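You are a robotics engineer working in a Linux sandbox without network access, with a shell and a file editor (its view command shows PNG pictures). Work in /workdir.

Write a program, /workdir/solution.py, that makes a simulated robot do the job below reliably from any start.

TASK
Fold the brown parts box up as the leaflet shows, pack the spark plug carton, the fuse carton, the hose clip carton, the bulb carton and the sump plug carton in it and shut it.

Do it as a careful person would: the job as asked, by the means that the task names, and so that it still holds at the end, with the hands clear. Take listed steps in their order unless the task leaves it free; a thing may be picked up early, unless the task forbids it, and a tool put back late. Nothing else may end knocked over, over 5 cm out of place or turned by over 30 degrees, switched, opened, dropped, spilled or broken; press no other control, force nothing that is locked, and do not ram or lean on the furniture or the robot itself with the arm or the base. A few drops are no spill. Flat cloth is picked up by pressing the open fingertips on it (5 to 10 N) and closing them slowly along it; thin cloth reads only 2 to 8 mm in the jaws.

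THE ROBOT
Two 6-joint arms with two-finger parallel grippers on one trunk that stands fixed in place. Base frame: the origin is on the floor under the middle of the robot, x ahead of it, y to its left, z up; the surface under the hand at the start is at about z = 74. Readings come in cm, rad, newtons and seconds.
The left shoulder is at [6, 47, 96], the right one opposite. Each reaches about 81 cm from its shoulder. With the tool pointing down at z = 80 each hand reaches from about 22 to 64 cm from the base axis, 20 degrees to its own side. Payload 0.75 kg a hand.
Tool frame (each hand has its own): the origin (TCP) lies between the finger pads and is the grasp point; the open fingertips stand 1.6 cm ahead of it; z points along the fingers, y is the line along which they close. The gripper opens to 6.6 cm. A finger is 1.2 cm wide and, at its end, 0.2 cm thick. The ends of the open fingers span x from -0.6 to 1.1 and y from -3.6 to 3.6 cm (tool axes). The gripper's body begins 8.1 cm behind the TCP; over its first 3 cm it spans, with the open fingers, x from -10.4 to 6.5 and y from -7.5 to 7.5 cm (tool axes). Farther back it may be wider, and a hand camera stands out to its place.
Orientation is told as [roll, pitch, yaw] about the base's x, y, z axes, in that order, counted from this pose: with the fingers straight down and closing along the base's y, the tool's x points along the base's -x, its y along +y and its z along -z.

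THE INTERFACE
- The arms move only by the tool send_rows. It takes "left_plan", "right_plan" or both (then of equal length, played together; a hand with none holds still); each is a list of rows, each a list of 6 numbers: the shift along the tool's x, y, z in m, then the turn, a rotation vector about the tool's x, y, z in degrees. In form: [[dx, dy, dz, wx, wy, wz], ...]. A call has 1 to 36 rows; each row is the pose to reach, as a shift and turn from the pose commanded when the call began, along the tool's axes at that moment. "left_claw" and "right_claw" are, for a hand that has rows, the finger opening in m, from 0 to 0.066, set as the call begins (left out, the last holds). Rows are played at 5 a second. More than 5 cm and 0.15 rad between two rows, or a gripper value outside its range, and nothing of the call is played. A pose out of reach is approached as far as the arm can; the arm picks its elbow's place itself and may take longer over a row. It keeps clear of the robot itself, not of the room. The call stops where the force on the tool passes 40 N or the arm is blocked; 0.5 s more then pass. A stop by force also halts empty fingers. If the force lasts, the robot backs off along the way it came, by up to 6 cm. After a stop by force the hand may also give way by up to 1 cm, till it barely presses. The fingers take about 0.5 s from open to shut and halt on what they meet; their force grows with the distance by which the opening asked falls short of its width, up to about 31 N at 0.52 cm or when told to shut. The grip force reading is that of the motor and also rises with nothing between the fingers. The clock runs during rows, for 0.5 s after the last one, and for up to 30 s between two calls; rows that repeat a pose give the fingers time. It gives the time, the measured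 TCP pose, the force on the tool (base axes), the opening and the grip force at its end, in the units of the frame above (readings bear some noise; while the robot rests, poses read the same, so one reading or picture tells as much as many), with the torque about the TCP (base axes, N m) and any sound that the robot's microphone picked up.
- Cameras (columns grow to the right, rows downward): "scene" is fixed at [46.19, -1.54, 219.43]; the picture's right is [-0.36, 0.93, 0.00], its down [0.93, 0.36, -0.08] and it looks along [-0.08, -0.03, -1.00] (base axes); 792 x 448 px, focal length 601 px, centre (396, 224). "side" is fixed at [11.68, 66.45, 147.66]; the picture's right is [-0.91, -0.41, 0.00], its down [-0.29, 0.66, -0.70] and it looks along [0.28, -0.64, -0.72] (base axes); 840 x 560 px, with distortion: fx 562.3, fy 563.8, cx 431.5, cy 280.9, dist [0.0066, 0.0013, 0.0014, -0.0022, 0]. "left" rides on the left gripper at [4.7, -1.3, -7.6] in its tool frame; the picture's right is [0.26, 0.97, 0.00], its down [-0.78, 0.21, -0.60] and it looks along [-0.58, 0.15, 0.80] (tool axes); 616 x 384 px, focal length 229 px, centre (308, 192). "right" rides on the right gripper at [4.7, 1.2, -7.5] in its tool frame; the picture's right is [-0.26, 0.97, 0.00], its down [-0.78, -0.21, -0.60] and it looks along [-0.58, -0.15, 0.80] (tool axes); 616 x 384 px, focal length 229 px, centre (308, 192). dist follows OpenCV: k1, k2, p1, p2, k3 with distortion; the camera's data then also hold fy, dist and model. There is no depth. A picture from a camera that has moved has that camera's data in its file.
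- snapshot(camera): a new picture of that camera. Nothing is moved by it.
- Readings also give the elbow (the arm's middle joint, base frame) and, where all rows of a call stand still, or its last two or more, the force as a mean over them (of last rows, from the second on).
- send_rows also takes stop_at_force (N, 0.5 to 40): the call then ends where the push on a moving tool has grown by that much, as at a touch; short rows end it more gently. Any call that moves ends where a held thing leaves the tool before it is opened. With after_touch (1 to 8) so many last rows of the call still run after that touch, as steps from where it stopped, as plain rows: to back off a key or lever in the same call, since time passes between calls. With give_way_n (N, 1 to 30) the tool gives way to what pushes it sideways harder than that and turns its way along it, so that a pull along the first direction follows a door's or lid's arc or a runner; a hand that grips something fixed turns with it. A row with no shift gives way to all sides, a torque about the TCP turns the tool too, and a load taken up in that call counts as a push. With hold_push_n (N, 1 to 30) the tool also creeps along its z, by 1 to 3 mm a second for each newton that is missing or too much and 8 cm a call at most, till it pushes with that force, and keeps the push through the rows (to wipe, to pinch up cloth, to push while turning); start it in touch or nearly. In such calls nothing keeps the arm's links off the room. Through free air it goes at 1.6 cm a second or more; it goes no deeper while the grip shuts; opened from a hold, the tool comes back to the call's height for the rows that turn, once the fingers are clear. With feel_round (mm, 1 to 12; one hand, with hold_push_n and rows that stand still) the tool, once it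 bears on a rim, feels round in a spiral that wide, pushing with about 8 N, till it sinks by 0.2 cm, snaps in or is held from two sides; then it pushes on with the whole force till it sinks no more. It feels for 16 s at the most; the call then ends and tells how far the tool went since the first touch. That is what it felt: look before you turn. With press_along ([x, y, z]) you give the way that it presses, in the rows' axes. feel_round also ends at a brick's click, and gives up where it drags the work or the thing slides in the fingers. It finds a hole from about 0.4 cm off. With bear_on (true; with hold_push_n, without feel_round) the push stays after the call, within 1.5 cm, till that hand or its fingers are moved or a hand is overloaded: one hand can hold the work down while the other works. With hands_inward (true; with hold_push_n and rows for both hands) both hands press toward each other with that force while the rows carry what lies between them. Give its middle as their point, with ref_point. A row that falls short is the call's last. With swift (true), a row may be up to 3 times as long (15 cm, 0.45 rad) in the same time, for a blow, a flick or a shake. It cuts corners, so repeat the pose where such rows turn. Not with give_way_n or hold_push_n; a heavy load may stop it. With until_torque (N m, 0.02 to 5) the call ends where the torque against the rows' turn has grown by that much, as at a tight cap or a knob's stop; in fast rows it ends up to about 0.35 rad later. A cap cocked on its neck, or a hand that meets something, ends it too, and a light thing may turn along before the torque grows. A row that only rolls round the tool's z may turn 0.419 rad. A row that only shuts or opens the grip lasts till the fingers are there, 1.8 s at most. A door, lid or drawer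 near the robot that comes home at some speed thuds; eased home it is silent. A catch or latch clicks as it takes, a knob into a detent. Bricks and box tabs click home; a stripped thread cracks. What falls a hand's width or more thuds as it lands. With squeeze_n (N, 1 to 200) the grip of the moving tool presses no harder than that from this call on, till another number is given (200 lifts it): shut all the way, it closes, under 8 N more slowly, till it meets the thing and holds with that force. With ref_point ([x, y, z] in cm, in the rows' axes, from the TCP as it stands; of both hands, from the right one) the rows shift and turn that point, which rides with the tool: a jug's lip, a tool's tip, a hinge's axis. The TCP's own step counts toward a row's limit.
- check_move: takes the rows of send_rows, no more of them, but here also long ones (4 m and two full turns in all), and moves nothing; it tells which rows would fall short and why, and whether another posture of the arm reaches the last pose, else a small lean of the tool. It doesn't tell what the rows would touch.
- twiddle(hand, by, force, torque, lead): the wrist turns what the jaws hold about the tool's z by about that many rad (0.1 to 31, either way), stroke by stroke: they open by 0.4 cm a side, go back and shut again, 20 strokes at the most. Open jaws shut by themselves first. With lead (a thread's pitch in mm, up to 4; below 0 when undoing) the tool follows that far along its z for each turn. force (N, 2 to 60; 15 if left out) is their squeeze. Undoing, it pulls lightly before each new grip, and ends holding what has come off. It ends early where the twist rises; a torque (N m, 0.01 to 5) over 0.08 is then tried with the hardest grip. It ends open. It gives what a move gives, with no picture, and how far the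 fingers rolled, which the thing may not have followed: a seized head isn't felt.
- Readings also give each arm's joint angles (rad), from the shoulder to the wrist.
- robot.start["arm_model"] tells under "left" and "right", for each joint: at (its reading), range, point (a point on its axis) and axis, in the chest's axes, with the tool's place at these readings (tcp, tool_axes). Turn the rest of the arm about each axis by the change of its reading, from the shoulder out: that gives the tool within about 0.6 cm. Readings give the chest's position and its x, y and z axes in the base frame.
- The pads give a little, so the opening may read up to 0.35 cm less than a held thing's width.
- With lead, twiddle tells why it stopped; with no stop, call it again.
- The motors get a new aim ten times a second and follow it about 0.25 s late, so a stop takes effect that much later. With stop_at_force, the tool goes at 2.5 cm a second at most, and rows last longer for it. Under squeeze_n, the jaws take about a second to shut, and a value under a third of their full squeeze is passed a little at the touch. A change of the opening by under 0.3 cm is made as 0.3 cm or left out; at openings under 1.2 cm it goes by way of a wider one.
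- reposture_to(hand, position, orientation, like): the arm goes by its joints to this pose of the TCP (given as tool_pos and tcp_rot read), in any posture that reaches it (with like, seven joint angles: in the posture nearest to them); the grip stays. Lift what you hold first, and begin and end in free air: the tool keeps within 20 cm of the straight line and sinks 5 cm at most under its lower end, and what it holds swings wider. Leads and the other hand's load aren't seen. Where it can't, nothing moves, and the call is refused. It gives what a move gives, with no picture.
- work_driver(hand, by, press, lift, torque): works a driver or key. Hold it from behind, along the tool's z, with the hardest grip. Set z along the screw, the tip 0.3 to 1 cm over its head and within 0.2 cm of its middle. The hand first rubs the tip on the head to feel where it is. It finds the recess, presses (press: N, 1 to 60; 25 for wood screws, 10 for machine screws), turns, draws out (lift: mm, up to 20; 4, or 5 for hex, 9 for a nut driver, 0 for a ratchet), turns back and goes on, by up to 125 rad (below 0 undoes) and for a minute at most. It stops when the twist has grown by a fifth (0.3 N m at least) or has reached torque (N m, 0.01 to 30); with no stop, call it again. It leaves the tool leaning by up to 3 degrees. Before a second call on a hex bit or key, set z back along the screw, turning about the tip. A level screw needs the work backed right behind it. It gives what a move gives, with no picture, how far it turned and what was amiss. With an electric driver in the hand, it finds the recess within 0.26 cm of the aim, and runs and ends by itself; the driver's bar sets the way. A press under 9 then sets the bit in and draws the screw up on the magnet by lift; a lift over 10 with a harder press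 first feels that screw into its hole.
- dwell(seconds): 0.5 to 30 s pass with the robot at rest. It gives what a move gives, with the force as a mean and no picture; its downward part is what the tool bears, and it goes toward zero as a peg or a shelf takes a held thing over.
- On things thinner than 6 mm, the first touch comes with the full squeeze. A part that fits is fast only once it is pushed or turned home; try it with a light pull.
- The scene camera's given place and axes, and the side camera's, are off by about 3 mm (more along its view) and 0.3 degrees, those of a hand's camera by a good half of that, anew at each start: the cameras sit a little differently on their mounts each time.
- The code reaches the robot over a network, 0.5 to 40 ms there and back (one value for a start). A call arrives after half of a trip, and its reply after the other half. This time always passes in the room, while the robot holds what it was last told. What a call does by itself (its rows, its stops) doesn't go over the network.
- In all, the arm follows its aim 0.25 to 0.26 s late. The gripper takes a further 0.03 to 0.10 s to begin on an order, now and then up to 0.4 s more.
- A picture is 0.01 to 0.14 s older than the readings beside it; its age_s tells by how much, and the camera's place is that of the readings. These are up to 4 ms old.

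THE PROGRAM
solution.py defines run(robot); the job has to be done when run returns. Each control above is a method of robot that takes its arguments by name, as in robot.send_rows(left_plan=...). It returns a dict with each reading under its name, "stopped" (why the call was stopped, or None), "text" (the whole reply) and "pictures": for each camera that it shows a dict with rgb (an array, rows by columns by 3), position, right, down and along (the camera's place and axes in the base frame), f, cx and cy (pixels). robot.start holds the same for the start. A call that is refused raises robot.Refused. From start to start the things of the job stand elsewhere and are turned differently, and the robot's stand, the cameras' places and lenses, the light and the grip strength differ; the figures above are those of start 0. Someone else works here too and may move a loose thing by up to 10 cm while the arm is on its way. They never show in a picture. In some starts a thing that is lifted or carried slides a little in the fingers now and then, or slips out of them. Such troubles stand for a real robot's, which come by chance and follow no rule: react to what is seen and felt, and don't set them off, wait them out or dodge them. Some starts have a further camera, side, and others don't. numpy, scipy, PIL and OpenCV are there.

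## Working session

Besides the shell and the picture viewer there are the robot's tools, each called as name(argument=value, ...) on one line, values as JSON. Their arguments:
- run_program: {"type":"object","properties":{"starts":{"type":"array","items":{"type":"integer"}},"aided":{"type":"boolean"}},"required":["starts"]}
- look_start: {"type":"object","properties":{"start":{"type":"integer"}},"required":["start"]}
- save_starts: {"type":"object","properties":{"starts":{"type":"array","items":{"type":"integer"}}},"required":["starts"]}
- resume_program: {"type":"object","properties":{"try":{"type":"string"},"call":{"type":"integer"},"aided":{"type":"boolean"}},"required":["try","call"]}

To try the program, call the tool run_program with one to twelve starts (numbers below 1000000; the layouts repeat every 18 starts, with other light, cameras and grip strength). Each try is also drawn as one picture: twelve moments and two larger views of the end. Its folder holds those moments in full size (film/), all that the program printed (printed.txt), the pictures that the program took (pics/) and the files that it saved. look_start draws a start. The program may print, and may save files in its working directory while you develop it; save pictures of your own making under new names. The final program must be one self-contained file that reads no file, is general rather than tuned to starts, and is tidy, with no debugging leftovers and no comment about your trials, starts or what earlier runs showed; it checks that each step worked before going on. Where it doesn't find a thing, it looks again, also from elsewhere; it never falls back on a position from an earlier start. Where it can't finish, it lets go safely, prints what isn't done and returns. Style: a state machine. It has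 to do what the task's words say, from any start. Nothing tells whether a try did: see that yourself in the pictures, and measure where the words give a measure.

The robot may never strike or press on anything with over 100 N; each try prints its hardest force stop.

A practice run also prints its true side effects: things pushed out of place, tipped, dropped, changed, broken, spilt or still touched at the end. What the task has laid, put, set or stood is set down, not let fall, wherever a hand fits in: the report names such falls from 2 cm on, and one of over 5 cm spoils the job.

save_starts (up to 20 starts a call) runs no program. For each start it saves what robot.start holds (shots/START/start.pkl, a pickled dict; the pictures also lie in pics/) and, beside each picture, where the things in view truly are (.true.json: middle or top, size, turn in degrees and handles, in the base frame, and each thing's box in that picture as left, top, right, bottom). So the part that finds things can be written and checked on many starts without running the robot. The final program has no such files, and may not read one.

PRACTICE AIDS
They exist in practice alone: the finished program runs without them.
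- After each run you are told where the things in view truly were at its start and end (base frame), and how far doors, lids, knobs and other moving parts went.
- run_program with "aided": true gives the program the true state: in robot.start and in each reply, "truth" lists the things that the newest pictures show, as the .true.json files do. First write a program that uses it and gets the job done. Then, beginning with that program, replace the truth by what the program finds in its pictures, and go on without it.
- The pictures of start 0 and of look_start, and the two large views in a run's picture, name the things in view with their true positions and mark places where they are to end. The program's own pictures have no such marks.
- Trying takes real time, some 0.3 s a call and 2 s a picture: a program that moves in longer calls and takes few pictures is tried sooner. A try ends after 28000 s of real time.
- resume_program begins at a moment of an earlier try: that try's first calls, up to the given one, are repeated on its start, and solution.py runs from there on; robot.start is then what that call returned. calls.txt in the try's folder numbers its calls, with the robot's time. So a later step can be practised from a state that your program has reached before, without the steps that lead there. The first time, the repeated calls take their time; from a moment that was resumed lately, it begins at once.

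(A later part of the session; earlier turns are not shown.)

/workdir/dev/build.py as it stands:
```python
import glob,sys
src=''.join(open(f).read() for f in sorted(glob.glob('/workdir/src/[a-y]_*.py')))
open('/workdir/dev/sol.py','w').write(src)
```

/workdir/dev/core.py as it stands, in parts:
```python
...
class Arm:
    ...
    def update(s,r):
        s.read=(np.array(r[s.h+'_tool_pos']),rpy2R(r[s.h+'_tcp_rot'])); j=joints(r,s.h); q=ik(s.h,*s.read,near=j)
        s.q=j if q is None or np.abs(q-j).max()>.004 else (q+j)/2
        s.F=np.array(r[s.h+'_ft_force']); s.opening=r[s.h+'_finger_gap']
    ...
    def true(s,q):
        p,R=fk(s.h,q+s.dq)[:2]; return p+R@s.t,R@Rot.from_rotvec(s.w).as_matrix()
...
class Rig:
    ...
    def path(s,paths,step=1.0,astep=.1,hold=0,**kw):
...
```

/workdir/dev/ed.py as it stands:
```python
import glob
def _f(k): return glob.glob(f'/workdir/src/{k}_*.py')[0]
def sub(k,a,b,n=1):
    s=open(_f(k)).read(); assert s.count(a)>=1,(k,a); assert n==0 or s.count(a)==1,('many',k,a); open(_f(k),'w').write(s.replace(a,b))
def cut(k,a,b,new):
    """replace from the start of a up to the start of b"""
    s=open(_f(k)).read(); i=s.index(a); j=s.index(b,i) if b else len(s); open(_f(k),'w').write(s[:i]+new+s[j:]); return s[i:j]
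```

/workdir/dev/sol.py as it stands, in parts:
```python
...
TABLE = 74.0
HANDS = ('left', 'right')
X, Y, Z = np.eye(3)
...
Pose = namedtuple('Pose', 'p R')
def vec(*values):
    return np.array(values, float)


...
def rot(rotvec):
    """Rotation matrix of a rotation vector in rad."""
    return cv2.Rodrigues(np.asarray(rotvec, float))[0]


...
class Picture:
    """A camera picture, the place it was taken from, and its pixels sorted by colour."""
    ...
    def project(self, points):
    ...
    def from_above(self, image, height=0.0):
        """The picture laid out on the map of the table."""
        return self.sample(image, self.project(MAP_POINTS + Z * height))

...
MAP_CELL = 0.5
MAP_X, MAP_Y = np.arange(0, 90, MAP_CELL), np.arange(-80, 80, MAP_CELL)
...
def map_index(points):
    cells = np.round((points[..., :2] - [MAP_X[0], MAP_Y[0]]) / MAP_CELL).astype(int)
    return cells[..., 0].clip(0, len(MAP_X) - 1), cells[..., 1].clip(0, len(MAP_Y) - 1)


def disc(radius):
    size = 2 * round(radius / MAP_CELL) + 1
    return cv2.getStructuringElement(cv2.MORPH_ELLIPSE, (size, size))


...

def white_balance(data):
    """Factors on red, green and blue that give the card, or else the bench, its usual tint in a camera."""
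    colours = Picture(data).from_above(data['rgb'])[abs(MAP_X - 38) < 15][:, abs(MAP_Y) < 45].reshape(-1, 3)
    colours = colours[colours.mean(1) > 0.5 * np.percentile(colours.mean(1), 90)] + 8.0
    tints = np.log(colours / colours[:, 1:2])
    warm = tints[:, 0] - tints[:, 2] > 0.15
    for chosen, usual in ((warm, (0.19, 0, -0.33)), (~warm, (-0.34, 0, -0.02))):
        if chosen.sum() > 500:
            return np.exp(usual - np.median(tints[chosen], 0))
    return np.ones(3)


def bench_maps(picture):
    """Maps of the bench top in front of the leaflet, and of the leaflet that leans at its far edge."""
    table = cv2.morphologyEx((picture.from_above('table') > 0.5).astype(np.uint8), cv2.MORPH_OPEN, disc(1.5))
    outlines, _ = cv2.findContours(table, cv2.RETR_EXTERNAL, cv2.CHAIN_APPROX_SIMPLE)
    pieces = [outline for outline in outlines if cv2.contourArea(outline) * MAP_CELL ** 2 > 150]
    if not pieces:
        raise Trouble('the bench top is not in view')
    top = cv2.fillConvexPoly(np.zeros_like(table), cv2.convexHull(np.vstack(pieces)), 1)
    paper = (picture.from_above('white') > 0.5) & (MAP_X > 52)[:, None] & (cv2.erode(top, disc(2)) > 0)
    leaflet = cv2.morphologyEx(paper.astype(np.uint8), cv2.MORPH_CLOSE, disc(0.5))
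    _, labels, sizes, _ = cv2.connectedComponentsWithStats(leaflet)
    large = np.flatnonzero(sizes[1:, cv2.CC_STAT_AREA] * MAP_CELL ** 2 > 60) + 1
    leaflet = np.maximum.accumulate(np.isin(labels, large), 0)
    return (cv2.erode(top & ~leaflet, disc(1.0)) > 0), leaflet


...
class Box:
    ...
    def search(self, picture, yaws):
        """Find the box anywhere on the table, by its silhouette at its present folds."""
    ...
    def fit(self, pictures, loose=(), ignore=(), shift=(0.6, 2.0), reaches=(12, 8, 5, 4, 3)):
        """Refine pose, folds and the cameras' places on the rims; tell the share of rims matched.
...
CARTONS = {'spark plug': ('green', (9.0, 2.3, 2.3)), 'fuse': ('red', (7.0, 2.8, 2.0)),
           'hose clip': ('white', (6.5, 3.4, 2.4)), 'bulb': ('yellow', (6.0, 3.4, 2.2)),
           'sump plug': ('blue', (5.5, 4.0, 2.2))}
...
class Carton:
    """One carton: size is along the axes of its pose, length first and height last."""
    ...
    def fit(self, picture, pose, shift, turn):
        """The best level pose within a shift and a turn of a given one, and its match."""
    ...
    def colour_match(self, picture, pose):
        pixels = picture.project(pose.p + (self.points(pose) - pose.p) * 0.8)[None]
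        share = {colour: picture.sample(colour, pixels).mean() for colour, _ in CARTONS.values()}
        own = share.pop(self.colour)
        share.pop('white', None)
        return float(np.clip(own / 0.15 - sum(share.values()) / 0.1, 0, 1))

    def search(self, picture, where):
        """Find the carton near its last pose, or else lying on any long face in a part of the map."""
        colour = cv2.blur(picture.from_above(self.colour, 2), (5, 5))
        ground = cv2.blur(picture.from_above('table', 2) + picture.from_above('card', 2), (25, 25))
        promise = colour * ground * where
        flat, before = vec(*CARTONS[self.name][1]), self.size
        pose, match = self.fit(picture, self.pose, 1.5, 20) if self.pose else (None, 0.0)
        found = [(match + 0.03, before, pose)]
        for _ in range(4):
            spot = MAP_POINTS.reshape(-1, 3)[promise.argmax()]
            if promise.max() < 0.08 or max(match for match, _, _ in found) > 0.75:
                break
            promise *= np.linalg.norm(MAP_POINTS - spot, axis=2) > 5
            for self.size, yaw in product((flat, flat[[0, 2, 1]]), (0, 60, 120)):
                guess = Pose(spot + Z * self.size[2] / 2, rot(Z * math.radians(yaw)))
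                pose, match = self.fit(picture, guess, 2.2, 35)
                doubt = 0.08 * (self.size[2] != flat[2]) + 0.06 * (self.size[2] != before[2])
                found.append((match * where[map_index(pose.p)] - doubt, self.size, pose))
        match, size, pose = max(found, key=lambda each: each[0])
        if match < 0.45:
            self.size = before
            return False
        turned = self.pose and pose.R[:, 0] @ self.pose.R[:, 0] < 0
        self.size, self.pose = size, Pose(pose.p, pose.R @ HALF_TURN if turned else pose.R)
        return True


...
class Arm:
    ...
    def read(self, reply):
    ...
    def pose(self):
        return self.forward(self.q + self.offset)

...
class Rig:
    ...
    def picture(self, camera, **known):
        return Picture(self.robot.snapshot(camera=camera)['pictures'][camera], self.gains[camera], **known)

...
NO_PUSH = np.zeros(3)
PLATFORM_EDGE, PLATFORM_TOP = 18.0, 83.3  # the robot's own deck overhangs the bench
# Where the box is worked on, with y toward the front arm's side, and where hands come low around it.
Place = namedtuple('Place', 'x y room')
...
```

```bash
cd /workdir/dev; cat > t_67.py <<'E'
import pickle,json,cv2,numpy as np
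from sol import *
np.set_printoptions(precision=2,suppress=True,linewidth=200)
D='../runs/086_start67/pics/'
def load(n):
    d=json.load(open(D+n+'.json')); d['rgb']=cv2.imread(D+n+'.png')[...,::-1].copy(); return d
G={c:white_balance(load('000_'+c)) for c in ('scene','side','left','right')}; print(G)
P=Picture(load('004_scene'),G['scene']); bench,leaf=bench_maps(P)
truth=Pose(vec(21.8,28.9,75.2),rot(Z*math.radians(-90)))
print('bench at truth',bench[map_index(truth.p)], 'first bench x',MAP_X[bench[:,map_index(truth.p)[1]].argmax()])
ims=[]
for n in ('005_scene','651_scene','652_side','000_side'):
    p=Picture(load(n),G[n[4:]]); c=Carton('hose clip'); r=c.search(p,bench); print(n,r,c.pose and c.pose.p,c.size)
    c=Carton('hose clip'); pose,m=c.fit(p,truth,1.5,20); print('   from truth',pose.p,m,c.colour_match(p,pose))
    x,y=p.project(truth.p[None])[0].astype(int); sl=np.s_[y-30:y+30,x-40:x+40]
    ims.append(np.hstack([cv2.resize(i,None,fx=5,fy=5,interpolation=0) for i in (p.data['rgb'][sl][...,::-1],np.dstack([p.mask[k][sl]*255 for k in('white','ground','clear')]).astype(np.uint8))]))
cv2.imwrite('v.png',np.vstack([np.hstack(ims[:2]),np.hstack(ims[2:])]))
E
python t_67.py; ls ../runs/086_start67/pics | grep png | tr '\n' ' ' | cut -c1-700
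```

```text
{'scene': array([0.99, 1.  , 1.04]), 'side': array([1.02, 1.  , 1.  ]), 'left': array([1.  , 1.  , 1.01]), 'right': array([0.99, 1.  , 1.  ])}
bench at truth True first bench x 21.0
005_scene True [21.9  28.59 75.2 ] [6.5 3.4 2.4]
   from truth [21.89 28.57 75.2 ] 0.7802687456186845 1.0
651_scene True [21.93 28.59 75.2 ] [6.5 3.4 2.4]
   from truth [21.89 28.57 75.2 ] 0.7660086495535714 1.0
652_side True [ 64.79 -55.42  75.2 ] [6.5 3.4 2.4]
   from truth [21.53 29.   75.2 ] 0.8058268229166666 1.0
000_side True [ 64.87 -55.26  75.2 ] [6.5 3.4 2.4]
   from truth [21.53 29.   75.2 ] 0.8122326078869048 1.0
000_left.png 000_right.png 000_scene.png 000_side.png 004_scene.png 005_scene.png 008_left.png 010_left.png 013_left.png 015_left.png 018_left.png 020_left.png 026_right.png 028_right.png 031_right.png 033_right.png 036_right.png 038_right.png 042_scene.png 043_scene.png 044_side.png 049_left.png 072_left.png 076_left.png 077_right.png 078_scene.png 085_left.png 086_right.png 087_scene.png 090_left.png 091_right.png 092_scene.png 099_left.png 100_right.png 101_scene.png 104_left.png 105_right.png 106_scene.png 128_left.png 129_right.png 130_scene.png 156_left.png 157_right.png 158_scene.png 177_left.png 178_right.png 179_scene.png 204_left.png 205_right.png 206_scene.png 211_left.png 212_rig
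```

View /workdir/dev/v.png

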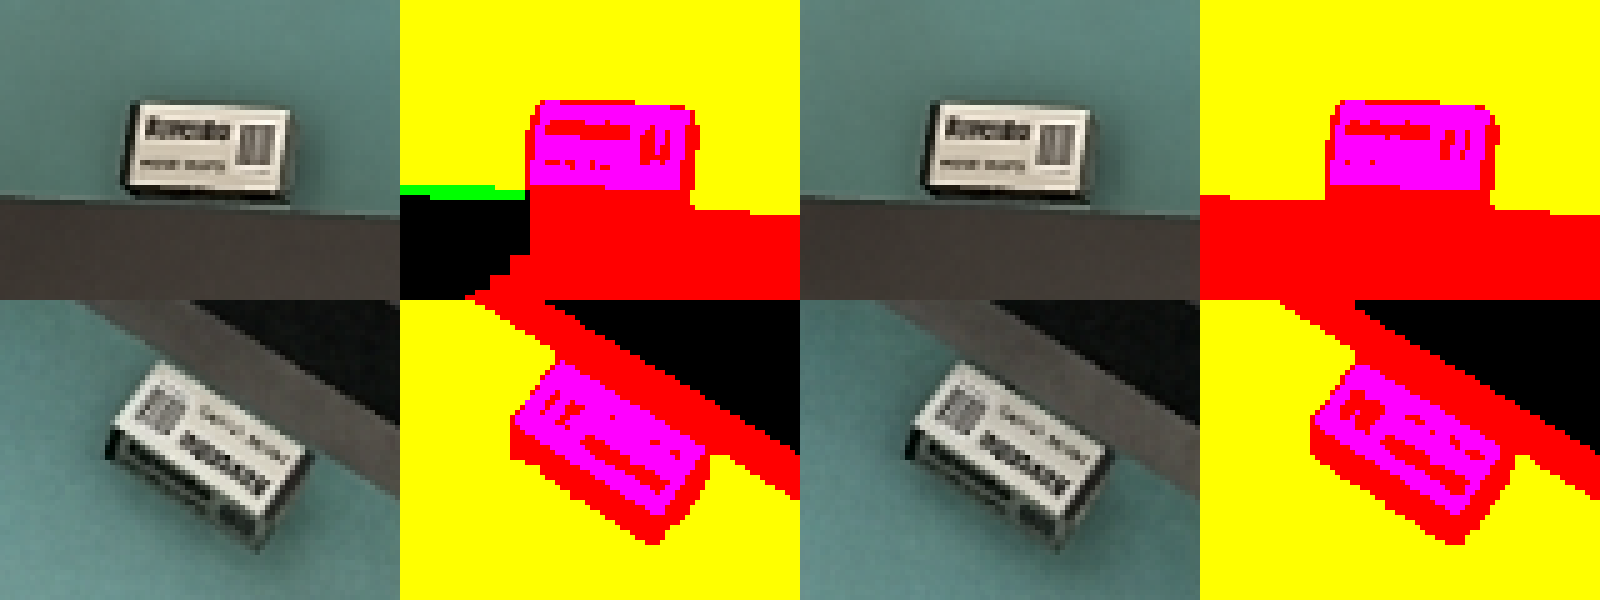

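```bash
cd /workdir/dev; cat >> t_67.py <<'E'
print()
for n in ('043_scene','651_scene'):
  for dx,dy in ((0,0),(-.3,.3),(-.6,.3),(-.1,.3),(.3,.3)):
    p0=Picture(load(n),G['scene']); p=Picture(load(n),G['scene'],pose=Pose(p0.pose.p+vec(dx,dy,0),p0.pose.R))
    out=[]
    for name in CARTONS:
        c=Carton(name); r=c.search(p,bench); out.append(f'{name[:4]} {r and c.pose.p[:2]}')
    print(n,dx,dy,*out)
E
python t_67.py | tail -10; python - <<'E'
import sys; sys.path.insert(0,'/workdir/dev')
exec(open('/workdir/dev/t_67.py').read().split("truth=")[0])
print([(y,MAP_X[bench[:,map_index(vec(0,y,0))[1]].argmax()]) for y in range(-60,45,10)])
E
```

```text
043_scene 0 0 spar [64.13  8.17] fuse [45.08 23.03] hose [21.91 28.59] bulb [ 43.01 -44.96] sump [ 26.32 -45.82]
043_scene -0.3 0.3 spar [63.82  8.46] fuse [44.77 23.35] hose False bulb [ 42.69 -44.67] sump [ 26.   -45.55]
043_scene -0.6 0.3 spar [63.53  8.45] fuse [44.46 23.35] hose False bulb [ 42.42 -44.69] sump [ 25.74 -45.54]
043_scene -0.1 0.3 spar [64.03  8.45] fuse [44.96 23.35] hose False bulb [ 42.92 -44.69] sump [ 26.24 -45.54]
043_scene 0.3 0.3 spar [64.45  8.46] fuse [45.39 23.35] hose [22.22 28.89] bulb [ 43.31 -44.68] sump [ 26.63 -45.53]
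651_scene 0 0 spar [41.29  4.69] fuse [32.49  4.34] hose [21.93 28.59] bulb [ 43.01 -44.96] sump [ 26.32 -45.86]
651_scene -0.3 0.3 spar [40.98  5.  ] fuse [32.21  4.67] hose False bulb [ 42.69 -44.67] sump [ 26.   -45.55]
651_scene -0.6 0.3 spar [40.7   4.98] fuse [31.92  4.64] hose False bulb [ 42.42 -44.7 ] sump [ 25.71 -45.57]
651_scene -0.1 0.3 spar [41.2   4.98] fuse [32.42  4.64] hose False bulb [ 42.92 -44.7 ] sump [ 26.21 -45.57]
651_scene 0.3 0.3 spar [41.6   5.02] fuse [32.8   4.68] hose [22.24 28.93] bulb [ 43.31 -44.68] sump [ 26.62 -45.58]
{'scene': array([0.99, 1.  , 1.04]), 'side': array([1.02, 1.  , 1.  ]), 'left': array([1.  , 1.  , 1.01]), 'right': array([0.99, 1.  , 1.  ])}
[(-60, np.float64(20.0)), (-50, np.float64(20.0)), (-40, np.float64(20.0)), (-30, np.float64(20.5)), (-20, np.float64(20.5)), (-10, np.float64(20.5)), (0, np.float64(20.5)), (10, np.float64(20.5)), (20, np.float64(21.0)), (30, np.float64(21.0)), (40, np.float64(21.0))]
```

```bash
cd /workdir/dev; cat > t_67b.py <<'E'
exec(open('/workdir/dev/t_67.py').read().split("truth=")[0])
p0=Picture(load('043_scene'),G['scene']); p=Picture(load('043_scene'),G['scene'],pose=Pose(p0.pose.p+vec(-.3,.3,0),p0.pose.R))
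for pic in (p,Picture(load('652_side'),G['side'])):
    c=Carton('hose clip'); f=c.fit
    def fit(picture,pose,*a):
        r=f(picture,pose,*a); print('   ',pose.p,c.size,'->',r[0].p,round(r[1],2),bench[map_index(r[0].p)]); return r
    c.fit=fit; c.search(pic,bench)
    colour = cv2.blur(pic.from_above('white', 2), (5, 5)); ground = cv2.blur(pic.from_above('table', 2) + pic.from_above('card', 2), (25, 25))
    i=map_index(vec(21.8,28.9,0)); print('promise at truth',colour[i],ground[i],(colour*ground*bench).max())
cv2.imwrite('v.png',cv2.resize(np.dstack([bench*120+P.from_above('white')*130,P.from_above('table')*200,leaf*200]).astype(np.uint8)[::-1,::-1],None,fx=3,fy=3,interpolation=0))
E
python t_67b.py | awk 'NR<3||NR%3==0||/promise/'
```

```text
{'scene': array([0.99, 1.  , 1.04]), 'side': array([1.02, 1.  , 1.  ]), 'left': array([1.  , 1.  , 1.01]), 'right': array([0.99, 1.  , 1.  ])}
    [68.5 -2.5 75.2] [6.5 3.4 2.4] -> [69.4  -3.87 75.2 ] 0.38 False
    [68.5 -2.5 75.2] [6.5 3.4 2.4] -> [70.28 -4.08 75.2 ] 0.51 False
    [68.5 -2.5 75.7] [6.5 2.4 3.4] -> [69.73 -4.07 75.7 ] 0.57 False
    [ 58.  -39.5  75.2] [6.5 3.4 2.4] -> [ 60.65 -38.85  75.2 ] 0.49 False
    [ 58.  -39.5  75.7] [6.5 2.4 3.4] -> [ 60.1  -38.53  75.7 ] 0.49 False
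    [ 64.5 -17.   75.2] [6.5 3.4 2.4] -> [ 66.03 -14.95  75.2 ] 0.25 False
    [ 64.5 -17.   75.7] [6.5 2.4 3.4] -> [ 66.22 -14.48  75.7 ] 0.26 False
    [ 61.5 -27.5  75.2] [6.5 3.4 2.4] -> [ 64.18 -26.1   75.2 ] 0.43 False
    [ 61.5 -27.5  75.7] [6.5 2.4 3.4] -> [ 63.76 -25.83  75.7 ] 0.49 False
promise at truth 0.71601564 0.5409609 0.6002959
    [ 61.  -44.5  75.2] [6.5 3.4 2.4] -> [ 62.33 -41.67  75.2 ] 0.44 False
    [ 61.  -44.5  75.7] [6.5 2.4 3.4] -> [ 60.83 -41.3   75.7 ] 0.41 False
    [ 64.5 -55.   75.2] [6.5 3.4 2.4] -> [ 66.13 -53.68  75.2 ] 0.43 True
    [ 64.5 -55.   75.7] [6.5 2.4 3.4] -> [ 66.38 -52.99  75.7 ] 0.37 True
    [ 73.5 -61.   75.2] [6.5 3.4 2.4] -> [ 73.63 -58.38  75.2 ] 0.38 True
    [ 73.5 -61.   75.7] [6.5 2.4 3.4] -> [ 73.74 -57.45  75.7 ] 0.42 True
    [ 75.  -56.   75.2] [6.5 3.4 2.4] -> [ 73.68 -57.41  75.2 ] 0.42 True
    [ 75.  -56.   75.7] [6.5 2.4 3.4] -> [ 73.93 -55.42  75.7 ] 0.42 True
promise at truth 0.80507815 0.4896797 0.63827914
```

```bash
cd /workdir/dev; cp sol.py sol_086.py; python - <<'E'
from ed import *
sub('b','''def white_balance(data):''','''def large_patches(mask):
    """Those patches of a map that are too large to be a carton."""
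    closed = cv2.morphologyEx(mask.astype(np.uint8), cv2.MORPH_CLOSE, disc(0.5))
    _, labels, sizes, _ = cv2.connectedComponentsWithStats(closed)
    return (labels > 0) & (sizes[labels, cv2.CC_STAT_AREA] * MAP_CELL ** 2 > 60)


def white_balance(data):''')
cut('b','    leaflet = cv2.morphologyEx(paper','    return (cv2.erode(top','''    leaflet = np.maximum.accumulate(large_patches(paper), 0)
''')
sub('b','''        colour = cv2.blur(picture.from_above(self.colour, 2), (5, 5))
        ground = cv2.blur(picture.from_above('table', 2) + picture.from_above('card', 2), (25, 25))
        promise = colour * ground * where
''','''        colour = picture.from_above(self.colour, 2)
        ground = cv2.blur(picture.from_above('table', 2) + picture.from_above('card', 2), (25, 25))
        too_large = cv2.dilate(large_patches(colour > 0.5).astype(np.uint8), disc(2))
        promise = cv2.blur(colour, (5, 5)) * ground * where * (1 - 0.7 * too_large)
''')
sub('b','''                doubt = 0.08 * (self.size[2] != flat[2]) + 0.06 * (self.size[2] != before[2])
                found.append((match * where[map_index(pose.p)] - doubt, self.size, pose))
''','''                cell = map_index(pose.p)
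                doubt = 0.08 * (self.size[2] != flat[2]) + 0.06 * (self.size[2] != before[2]) + 0.2 * too_large[cell]
                found.append((match * where[cell] - doubt, self.size, pose))
''')
E
python build.py
cat > t_all.py <<'E'
import sys,glob,pickle,json,importlib,numpy as np,collections
S=importlib.import_module(sys.argv[1]); globals().update(vars(S))
np.set_printoptions(precision=1,suppress=True)
rng=np.random.default_rng(0); C=collections.Counter()
for d in sorted(glob.glob('/workdir/shots/*/')):
    st=pickle.load(open(d+'start.pkl','rb')); T={}
    for f in glob.glob(d+'pics/*.true.json'): T.update({t['name']:t for t in json.load(open(f))['things']})
    G={c:white_balance(x) for c,x in st['pictures'].items()}
    bench,leaf=bench_maps(Picture(st['pictures']['scene'],G['scene']))
    for cam in ('scene','side'):
        if cam not in G: continue
        p=Picture(st['pictures'][cam],G[cam]); p.pose=Pose(p.pose.p+rng.normal(0,.25,3),p.pose.R)
        seen={t['name'] for t in json.load(open(glob.glob(d+f'pics/*{cam}*.true.json')[0]))['things']}
        for name in CARTONS:
            if name!='hose clip' and len(sys.argv)<3: continue
            c=Carton(name); r=c.search(p,bench); t=T.get(name+' carton'); vis=name+' carton' in seen
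            k='none' if not r else 'unknown' if t is None else 'ok' if np.linalg.norm(c.pose.p-t['centre'])<2 else 'FALSE'
            C[cam,k,vis]+=1
            if k in('FALSE','unknown') or (k=='none' and vis): print(d[15:],cam,name,k,vis,r and c.pose.p,t and t['centre'])
print(sorted(C.items()))
E
(python t_all.py sol_086 > a.txt &  python t_all.py sol > b.txt; wait); echo OLD; tail -25 a.txt | cut -c1-300; echo NEW; tail -25 b.txt | cut -c1-300; python t_67.py | tail -10
```

```text
OLD
1041/ side hose clip none True False [45.3, 48.1, 75.2]
1042/ scene hose clip none True False [49.1, 33.7, 75.2]
1042/ side hose clip FALSE True [67.1  9.7 75.2] [49.1, 33.7, 75.2]
1044/ scene hose clip none True False [42.0, 37.2, 75.2]
1045/ side hose clip none True False [41.5, 34.2, 75.2]
1046/ scene hose clip none True False [54.2, 31.7, 75.2]
1050/ side hose clip FALSE True [70.7 29.5 75.2] [53.6, 25.1, 75.2]
1052/ scene hose clip none True False [43.1, 39.2, 75.2]
1055/ scene hose clip FALSE True [42.7 29.3 75.2] [41.3, 27.8, 75.2]
1056/ side hose clip none True False [59.1, 25.3, 75.2]
1057/ side hose clip FALSE True [ 64.4 -46.4  75.2] [21.8, 28.9, 75.2]
1059/ scene hose clip none True False [45.3, 48.1, 75.2]
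1061/ side hose clip none True False [50.4, 33.4, 75.2]
1063/ scene hose clip none True False [41.5, 34.2, 75.2]
1069/ side hose clip FALSE True [82.6 39.9 75.2] [59.2, 26.5, 75.2]
1071/ scene hose clip none True False [42.2, 33.8, 75.2]
1072/ side hose clip none True False [35.3, 41.6, 75.2]
1075/ scene hose clip none True False [21.8, 28.9, 75.2]
1075/ side hose clip none True False [21.8, 28.9, 75.2]
13/ scene hose clip none True False [21.8, 28.9, 75.2]
13/ side hose clip none True False [21.8, 28.9, 75.2]
16/ side hose clip FALSE True [84.8 35.9 75.2] [49.1, 33.7, 75.2]
6/ scene hose clip none True False [53.6, 25.1, 75.2]
8/ scene hose clip none True False [43.1, 39.2, 75.2]
[(('scene', 'FALSE', True), 1), (('scene', 'none', True), 16), (('scene', 'ok', True), 81), (('side', 'FALSE', True), 10), (('side', 'none', True), 10), (('side', 'ok', True), 78)]
NEW
10/ side hose clip FALSE True [37.2 41.1 75.2] [35.3, 41.6, 75.2]
1017/ scene hose clip none True False [42.2, 33.8, 75.2]
1018/ scene hose clip none True False [35.3, 41.6, 75.2]
1028/ scene hose clip none True False [54.2, 31.7, 75.2]
1032/ side hose clip none True False [53.6, 25.1, 75.2]
1036/ scene hose clip none True False [35.3, 41.6, 75.2]
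1042/ scene hose clip none True False [49.1, 33.7, 75.2]
1042/ side hose clip none True False [49.1, 33.7, 75.2]
1044/ scene hose clip none True False [42.0, 37.2, 75.2]
1046/ scene hose clip none True False [54.2, 31.7, 75.2]
1052/ scene hose clip none True False [43.1, 39.2, 75.2]
1055/ scene hose clip FALSE True [42.7 29.3 75.2] [41.3, 27.8, 75.2]
1056/ side hose clip FALSE True [59.3 27.4 75.2] [59.1, 25.3, 75.2]
1059/ scene hose clip none True False [45.3, 48.1, 75.2]
1063/ scene hose clip none True False [41.5, 34.2, 75.2]
1071/ scene hose clip none True False [42.2, 33.8, 75.2]
1075/ scene hose clip none True False [21.8, 28.9, 75.2]
1075/ side hose clip none True False [21.8, 28.9, 75.2]
13/ scene hose clip none True False [21.8, 28.9, 75.2]
6/ scene hose clip none True False [53.6, 25.1, 75.2]
8/ scene hose clip none True False [43.1, 39.2, 75.2]
[(('scene', 'FALSE', True), 1), (('scene', 'none', True), 15), (('scene', 'ok', True), 82), (('side', 'FALSE', True), 2), (('side', 'none', True), 3), (('side', 'ok', True), 93)]
043_scene 0 0 spar [64.13  8.17] fuse [45.08 23.03] hose [21.91 28.59] bulb [ 43.01 -44.96] sump [ 26.32 -45.82]
043_scene -0.3 0.3 spar [63.82  8.46] fuse [44.77 23.35] hose [21.64 28.91] bulb [ 42.69 -44.67] sump [ 26.   -45.55]
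043_scene -0.6 0.3 spar [63.53  8.45] fuse [44.46 23.35] hose [21.32 28.88] bulb [ 42.42 -44.69] sump [ 25.74 -45.54]
043_scene -0.1 0.3 spar [64.03  8.45] fuse [44.96 23.35] hose [21.82 28.88] bulb [ 42.92 -44.69] sump [ 26.24 -45.54]
043_scene 0.3 0.3 spar [64.45  8.46] fuse [45.39 23.35] hose [22.22 28.89] bulb [ 43.31 -44.68] sump [ 26.63 -45.53]
651_scene 0 0 spar [41.29  4.69] fuse [32.49  4.34] hose [21.93 28.59] bulb [ 43.01 -44.96] sump [ 26.32 -45.86]
651_scene -0.3 0.3 spar [40.98  5.  ] fuse [32.21  4.67] hose [21.64 28.92] bulb [ 42.69 -44.67] sump [ 26.   -45.55]
651_scene -0.6 0.3 spar [40.7   4.98] fuse [31.92  4.64] hose [21.31 28.9 ] bulb [ 42.42 -44.7 ] sump [ 25.71 -45.57]
651_scene -0.1 0.3 spar [41.2   4.98] fuse [32.42  4.64] hose [21.81 28.9 ] bulb [ 42.92 -44.7 ] sump [ 26.21 -45.57]
651_scene 0.3 0.3 spar [41.6   5.02] fuse [32.8   4.68] hose [22.24 28.93] bulb [ 43.31 -44.68] sump [ 26.62 -45.58]
```

```bash
cd /workdir/dev; python - <<'E'
import re,pickle,numpy as np,cv2
from sol import *
ims=[]
for l in open('b.txt'):
    m=re.match(r'(\d+)/ (\w+) hose clip (\w+).*\[([\d., -]+)\]$',l.strip())
    if not m: continue
    st=pickle.load(open(f'../shots/{m[1]}/start.pkl','rb')); p=Picture(st['pictures'][m[2]])
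    x,y=p.project(vec(*map(float,m[4].split(',')))[None])[0]
    im=cv2.resize(cv2.getRectSubPix(p.data['rgb'][...,::-1].copy(),(70,56),(float(x),float(y))),None,fx=3,fy=3,interpolation=cv2.INTER_CUBIC)
    cv2.putText(im,f'{m[1]} {m[2]} {m[3]}',(3,14),0,.5,(0,255,255),1); ims.append(im)
while len(ims)%7: ims.append(ims[0]*0)
cv2.imwrite('v.png',np.vstack([np.hstack(ims[i:i+7]) for i in range(0,len(ims),7)]))
E
cd ../runs/086_start73; grep -n "stop" calls.txt | head
```

```text
(no output)
```

View /workdir/dev/v.png

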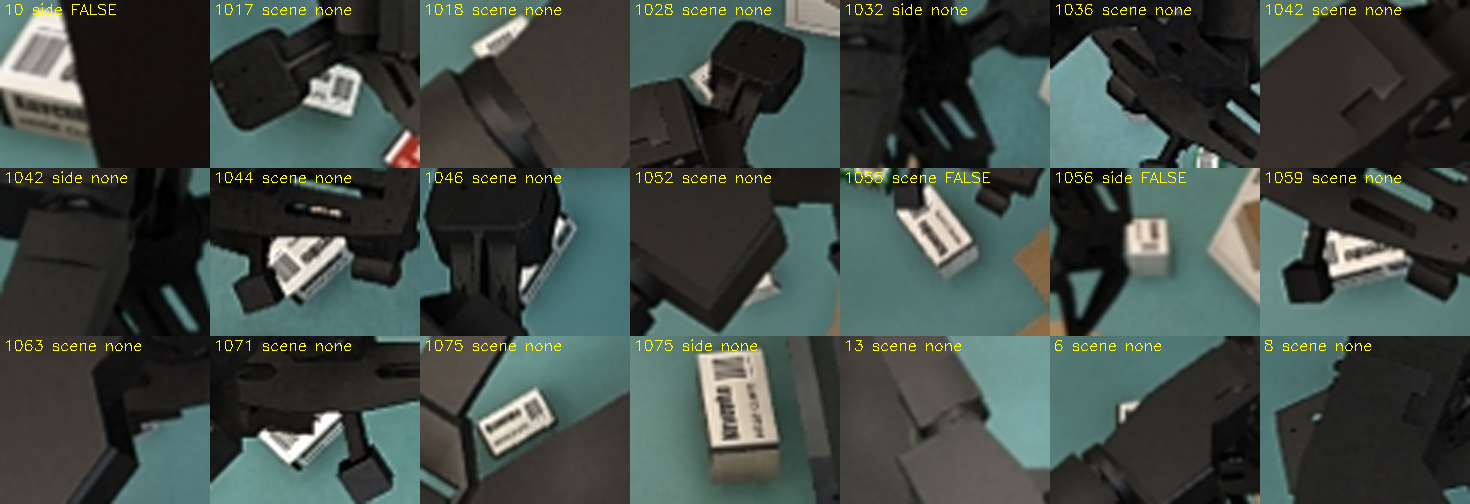

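```bash
cd /workdir/dev; python - <<'E'
import pickle,numpy as np,cv2
from sol import *
np.set_printoptions(precision=2,suppress=True)
st=pickle.load(open('../shots/1075/start.pkl','rb')); G={c:white_balance(x) for c,x in st['pictures'].items()}; print(G)
P=Picture(st['pictures']['scene'],G['scene']); bench,leaf=bench_maps(P)
t=Pose(vec(21.8,28.9,75.2),rot(Z*math.radians(-90))); print(bench[map_index(t.p)],[(y,float(MAP_X[bench[:,map_index(vec(0,y,0))[1]].argmax()])) for y in range(-60,45,10)])
for cam in('scene','side'):
    p=Picture(st['pictures'][cam],G[cam]); c=Carton('hose clip'); pose,m=c.fit(p,t,1.5,20); print(cam,pose.p,m,c.colour_match(p,pose))
    px=p.project(t.p[None]+[[0,0,1.2]])[0].astype(int); r=(p.data['rgb']*G[cam])[px[1]-4:px[1]+5,px[0]-4:px[0]+5].reshape(-1,3); r=r[r.sum(1)>np.percentile(r.sum(1),60)].mean(0); print(r,np.log((r+8)/(r[1]+8)))
    print(c.search(p,bench|True),c.pose and c.pose.p)
E
```

```text
{'scene': array([1.02, 1.  , 1.01]), 'right': array([0.99, 1.  , 1.01]), 'left': array([0.98, 1.  , 1.02]), 'side': array([0.97, 1.  , 1.03])}
False [(-60, 24.5), (-50, 20.0), (-40, 20.0), (-30, 20.0), (-20, 20.0), (-10, 20.0), (0, 20.0), (10, 20.5), (20, 20.5), (30, 23.0), (40, 28.0)]
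scene [22.25 29.87 75.2 ] 0.7383669470267341 1.0
[242.2  232.53 220.08] [ 0.04  0.   -0.05]
True [38.31 77.11 75.2 ]
side [21.64 28.57 75.2 ] 0.9662620907738095 1.0
[208.53 199.78 186.44] [ 0.04  0.   -0.07]
False None
```

```bash
cd /workdir/dev; python - <<'E'
import pickle,numpy as np,cv2,glob,collections
from sol import *
C=collections.Counter(); E=collections.Counter()
for d in sorted(glob.glob('/workdir/shots/*/')):
    st=pickle.load(open(d+'start.pkl','rb')); x=st['pictures']['scene']
    bench,leaf=bench_maps(Picture(x,white_balance(x)))
    C[float(MAP_X[bench.any(1).argmax()])]+=1
    ys=MAP_Y[bench.any(0)]; E[round(ys[0]/5)*5,round(ys[-1]/5)*5]+=1
print(sorted(C.items())); print(sorted(E.items()))
import json
# pictures with stowed arms
for d in sorted(glob.glob('/workdir/runs/08[6]_*/'))+sorted(glob.glob('/workdir/runs/078_*/')):
    f=sorted(glob.glob(d+'pics/00[1-9]_scene.json'))[0]; x=json.load(open(f)); x['rgb']=cv2.imread(f[:-4]+'png')[...,::-1].copy()
    bench,leaf=bench_maps(Picture(x,white_balance(x)))
    print(d[-8:],np.round(x['position']),[float(MAP_X[bench[:,map_index(vec(0,y,0))[1]].argmax()]) for y in (-60,-50,-40,-20,0,20,30,40,45)])
E
cd ../runs/086_start73; cat printed.txt | cut -c1-100; awk '{print}' calls.txt | sed -n '1,3p'; ls pics | grep png | sed -n '75,125p' | tr '\n' ' '
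```

```text
[(15.5, 1), (17.0, 1), (18.0, 1), (18.5, 8), (19.0, 40), (19.5, 20), (20.0, 12), (20.5, 9), (21.0, 4), (21.5, 2)]
[((-70, 45), 14), ((-70, 50), 10), ((-65, 50), 9), ((-65, 55), 1), ((-60, 55), 24), ((-60, 60), 24), ((-55, 50), 1), ((-55, 60), 13), ((-55, 65), 2)]
start67/ [ -5.  -2. 185.] [20.0, 20.0, 20.0, 20.5, 20.5, 21.0, 21.0, 21.0, 21.0]
start68/ [ 13.  -7. 183.] [20.0, 20.0, 20.0, 20.0, 20.0, 20.0, 20.0, 20.5, 20.5]
start69/ [ -3.  28. 210.] [20.5, 20.5, 20.5, 20.5, 20.5, 20.5, 20.5, 20.5, 20.5]
start70/ [ 15.  23. 176.] [20.0, 20.0, 19.5, 19.5, 19.5, 19.5, 20.0, 21.5, 26.0]
start71/ [  4.   1. 181.] [19.5, 19.5, 19.5, 20.0, 20.0, 20.0, 20.5, 20.5, 20.5]
start72/ [ 18.  -8. 183.] [23.5, 19.5, 19.5, 19.5, 19.5, 19.5, 19.5, 19.5, 19.5]
start73/ [ 24.   8. 177.] [19.5, 19.5, 19.5, 19.0, 19.0, 19.0, 19.0, 19.5, 19.5]
start74/ [ 23. -15. 187.] [0.0, 30.5, 20.0, 19.5, 19.5, 19.5, 19.5, 19.5, 19.5]
start75/ [ 12. -24. 179.] [31.0, 22.0, 19.0, 19.0, 19.0, 19.0, 19.0, 19.0, 19.0]
start76/ [  5. -37. 216.] [22.0, 19.0, 19.0, 19.0, 19.0, 19.0, 19.0, 19.0, 19.0]
start77/ [  5.  -5. 184.] [0.0, 20.0, 20.0, 20.0, 20.0, 20.0, 20.0, 20.0, 20.0]
start78/ [-21. -14. 222.] [24.5, 22.0, 22.0, 22.0, 22.0, 22.0, 22.0, 22.0, 22.0]
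start55/ [ 26. -29. 173.] [38.5, 20.0, 19.5, 19.5, 19.5, 20.0, 20.0, 20.0, 20.0]
start56/ [ 16. -10. 186.] [32.5, 27.5, 22.5, 19.5, 19.5, 20.0, 20.0, 20.0, 20.5]
start57/ [  8.  23. 211.] [19.5, 19.5, 19.5, 19.5, 19.5, 19.5, 20.0, 20.0, 20.0]
start58/ [ -3.  -6. 182.] [21.0, 21.0, 21.0, 21.0, 21.0, 21.0, 21.0, 21.0, 21.0]
start59/ [-11.  -3. 225.] [0.0, 21.0, 21.0, 21.0, 21.0, 21.0, 21.0, 21.5, 21.5]
start60/ [  2. -47. 225.] [22.0, 18.5, 18.5, 18.5, 18.5, 18.5, 18.5, 18.5, 18.5]
start61/ [ 54.  -1. 184.] [0.0, 20.0, 20.0, 19.5, 19.5, 19.5, 20.0, 20.0, 20.0]
start62/ [  5. -22. 183.] [0.0, 24.5, 20.5, 20.0, 20.0, 20.0, 20.5, 20.5, 20.5]
start63/ [ 14.  -4. 182.] [34.0, 29.5, 25.5, 19.5, 19.5, 19.5, 19.5, 19.5, 19.5]
start64/ [ -8.   7. 213.] [35.5, 20.0, 20.0, 20.0, 20.0, 20.0, 20.0, 20.5, 20.5]
start65/ [  6.   8. 214.] [19.0, 19.0, 19.0, 19.0, 19.0, 19.0, 19.0, 19.0, 19.0]
start66/ [ -4. -23. 216.] [21.0, 20.5, 20.5, 20.5, 20.5, 20.5, 20.5, 20.5, 20.5]
Could not fold the lid's wings in and crease its flap: stopped in row 23 (left hand): the force on t
The box is folded, packed and shut.
1 2.8 s reposture_to
2 5.6 s reposture_to
3 5.6 s snapshot
381_scene.png 432_left.png 433_right.png 434_scene.png 437_left.png 438_right.png 439_scene.png 445_left.png 446_right.png 447_scene.png 462_left.png 463_right.png 464_scene.png 471_left.png 472_right.png 473_scene.png 477_left.png 478_right.png 479_scene.png 482_left.png 483_right.png 484_scene.png 490_left.png 491_right.png 492_scene.png 495_left.png 496_right.png 497_scene.png 517_left.png 518_right.png 519_scene.png 524_left.png 525_right.png 526_scene.png 543_left.png 544_right.png 545_scene.png 548_left.png 549_right.png 550_scene.png 563_left.png 564_right.png 565_scene.png 577_left.png 578_right.png 579_scene.png 590_left.png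 591_right.png 592_scene.png 604_left.png 605_right.png 
```

```bash
cd /workdir/dev; python - <<'E'
from ed import *
sub('d',"PLATFORM_EDGE, PLATFORM_TOP = 18.0, 83.3  # the robot's own deck overhangs the bench\n","")
sub('a',"HANDS = (","PLATFORM_EDGE, PLATFORM_TOP = 18.0, 83.3  # the robot's own deck, which stands above the bench's near edge\nHANDS = (")
sub('b',"""    paper = (picture""","""    top = np.maximum.accumulate(top[::-1], 0)[::-1] * (MAP_X >= PLATFORM_EDGE)[:, None]  # the arms hide near corners
    paper = (picture""")
E
python build.py; cd ../runs/086_start73; python - <<'E'
L=[l.split() for l in open('calls.txt')]
t0=0
for l in L:
    n,t=int(l[0]),float(l[1])
    if 405<=n<=560: print(f'{n}:{t-t0:.1f}{l[3][:2]}',end=' ')
    t0=t
E
ls film
```

```text
405:0.0sn 406:0.1sn 407:0.0sn 408:3.8se 409:1.1se 410:0.9se 411:1.7se 412:1.4se 413:1.3se 414:1.9se 415:1.5se 416:0.9se 417:7.0se 418:9.5dw 419:3.1se 420:1.3se 421:0.0sn 422:0.1sn 423:0.0sn 424:3.1se 425:1.5se 426:6.9se 427:9.6dw 428:3.1se 429:1.3se 430:0.0sn 431:0.1sn 432:0.0sn 433:2.7se 434:1.1se 435:0.9se 436:0.0sn 437:0.1sn 438:0.0sn 439:3.9se 440:0.8se 441:0.0sn 442:0.0sn 443:0.0sn 444:2.0se 445:1.7se 446:3.4se 447:1.1se 448:1.5se 449:0.0sn 450:0.1sn 451:0.0sn 452:1.0se 453:2.1se 454:0.0sn 455:0.1sn 456:0.0sn 457:2.0se 458:0.9se 459:0.9se 460:1.6se 461:1.2se 462:1.1se 463:1.5se 464:0.9se 465:1.5se 466:1.1se 467:1.2se 468:1.1se 469:1.1se 470:1.7se 471:3.2se 472:1.3se 473:2.3se 474:0.9se 475:1.4se 476:0.0sn 477:0.0sn 478:0.1sn 479:1.6se 480:1.3se 481:1.2se 482:1.7se 483:0.0sn 484:0.0sn 485:0.1sn 486:2.0se 487:0.9se 488:1.5se 489:1.1se 490:1.4se 491:1.5se 492:3.3se 493:2.4se 494:1.3se 495:1.7se 496:4.7se 497:9.5dw 498:2.6se 499:1.9se 500:1.1se 501:1.3se 502:0.0sn 503:0.1sn 504:0.0sn 505:2.0se 506:0.9se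 507:0.0sn 508:0.1sn 509:0.0sn 510:2.0se 511:1.5se 512:1.2se 513:1.7se 514:1.3se 515:1.5se 516:1.9se 517:4.4se 518:4.5dw 519:2.5se 520:1.1se 521:1.5se 522:0.0sn 523:0.1sn 524:0.0sn 525:4.1se 526:1.3se 527:1.5se 528:2.2se 529:1.7se 530:1.7se 531:0.7se 532:1.1se 533:9.5dw 534:1.9se 535:1.5se 536:0.0sn 537:0.1sn 538:0.0sn 539:2.9se 540:2.1se 541:1.3se 542:1.6se 543:1.9se 544:4.4se 545:4.5dw 546:2.6se 547:1.7se 548:1.5se 549:0.0sn 550:0.1sn 551:0.0sn 552:4.4se 553:1.3se 554:1.5se 555:2.2se 556:1.7se 557:1.8se 558:0.7se 559:1.1se 560:9.5dw 00_0s.png
01_96s.png
02_235s.png
03_427s.png
04_541s.png
05_687s.png
06_762s.png
07_862s.png
08_993s.png
09_1043s.png
10_1176s.png
11_1285s.png
```

```bash
cd /workdir/runs/086_start73; python - <<'E'
L=[l.split() for l in open('calls.txt')]
t0=0
for l in L:
    n,t=int(l[0]),float(l[1])
    if 560<=n<=650: print(f'{n}:{t-t0:.1f}{l[3][:2]}'+(f'({t:.0f})' if n%10==0 else ''),end=' ')
    t0=t
E
ls pics | grep png | sed -n '126,160p' | tr '\n' ' '
```

```text
560:9.5dw(910) 561:2.4se 562:1.5se 563:0.1sn 564:0.0sn 565:0.1sn 566:3.3se 567:2.2se 568:1.3se 569:1.0se 570:1.5se(924) 571:2.1se 572:1.3se 573:9.5dw 574:0.8se 575:1.1se 576:1.2se 577:4.3se 578:0.0sn 579:0.1sn 580:0.0sn(944) 581:3.3se 582:1.3se 583:1.0se 584:1.5se 585:1.7se 586:1.2se 587:9.5dw 588:2.8se 589:1.1se 590:1.2se(969) 591:5.0se 592:1.1se 593:1.1se 594:1.2se 595:1.1se 596:1.3se 597:1.1se 598:1.1se 599:1.3se 600:6.1se(989) 601:3.5se 602:0.0sn 603:0.2sn 604:4.7se 605:0.0sn 606:0.0sn 607:6.0se 608:1.9se 609:0.0sn 610:0.1sn(1006) 611:0.0sn 612:2.0se 613:0.9se 614:1.5se 615:1.1se 616:0.7se 617:0.7se 618:2.2se 619:1.3se 620:0.9se(1017) 621:1.5se 622:1.9se 623:4.8se 624:9.5dw 625:2.7se 626:1.1se 627:1.2se 628:2.7se 629:0.0sn 630:0.1sn(1042) 631:0.0sn 632:2.4se 633:1.5se 634:4.1se 635:2.9se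 636:1.2se 637:0.0sn 638:1.4se 639:1.6se 640:1.7se(1059) 641:1.3se 642:2.7se 643:1.1se 644:1.4se 645:0.9se 646:1.3se 647:0.9se 648:0.9se 649:0.9se 650:0.9se(1072) 606_scene.png 619_left.png 620_right.png 621_scene.png 643_scene.png 644_scene.png 646_left.png 647_scene.png 650_left.png 651_right.png 652_scene.png 670_left.png 671_right.png 672_scene.png 678_left.png 695_left.png 696_left.png 697_scene.png 700_left.png 722_left.png 723_left.png 724_scene.png 727_left.png 749_left.png 750_left.png 751_scene.png 756_right.png 776_right.png 777_right.png 778_scene.png 782_right.png 803_right.png 804_right.png 805_scene.png 833_left.png 
```

```bash
cd /workdir/runs/086_start73; python - <<'E'
import cv2,numpy as np,json,sys
sys.path.insert(0,'/workdir/dev')
from sol import *
ims=[]
for n in ('592_scene','606_scene','621_scene','590_left','604_left','619_left','591_right','605_right','620_right'):
    im=cv2.imread(f'pics/{n}.png')
    if 'scene' in n:
        d=json.load(open(f'pics/{n}.json')); d['rgb']=im; x,y=Picture(d).project(vec(36,-6,80)[None])[0]; im=cv2.getRectSubPix(im,(320,200),(float(x),float(y)))
    im=cv2.resize(im,(600,375),interpolation=cv2.INTER_CUBIC); im=(255*(im/255.)**.7).astype(np.uint8); cv2.putText(im,n,(4,16),0,.55,(0,255,255),2); ims.append(im)
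cv2.imwrite('/workdir/dev/v.png',np.vstack([np.hstack(ims[i:i+3]) for i in (0,3,6)]))
E
grep -c snapshot calls.txt; ls pics/*.png | wc -l; grep snapshot calls.txt | awk '{print $1}' | sed -n '118,150p' | tr '\n' ' '; ls pics | grep png | tail -n +5 | sed -n '118,150p' | tr '\n' ' '
```

```text
159
163
550 551 563 564 565 578 579 580 602 603 605 606 609 610 611 629 630 631 637 654 655 656 659 681 682 683 686 708 709 710 715 735 736 591_right.png 592_scene.png 604_left.png 605_right.png 606_scene.png 619_left.png 620_right.png 621_scene.png 643_scene.png 644_scene.png 646_left.png 647_scene.png 650_left.png 651_right.png 652_scene.png 670_left.png 671_right.png 672_scene.png 678_left.png 695_left.png 696_left.png 697_scene.png 700_left.png 722_left.png 723_left.png 724_scene.png 727_left.png 749_left.png 750_left.png 751_scene.png 756_right.png 776_right.png 777_right.png 
```

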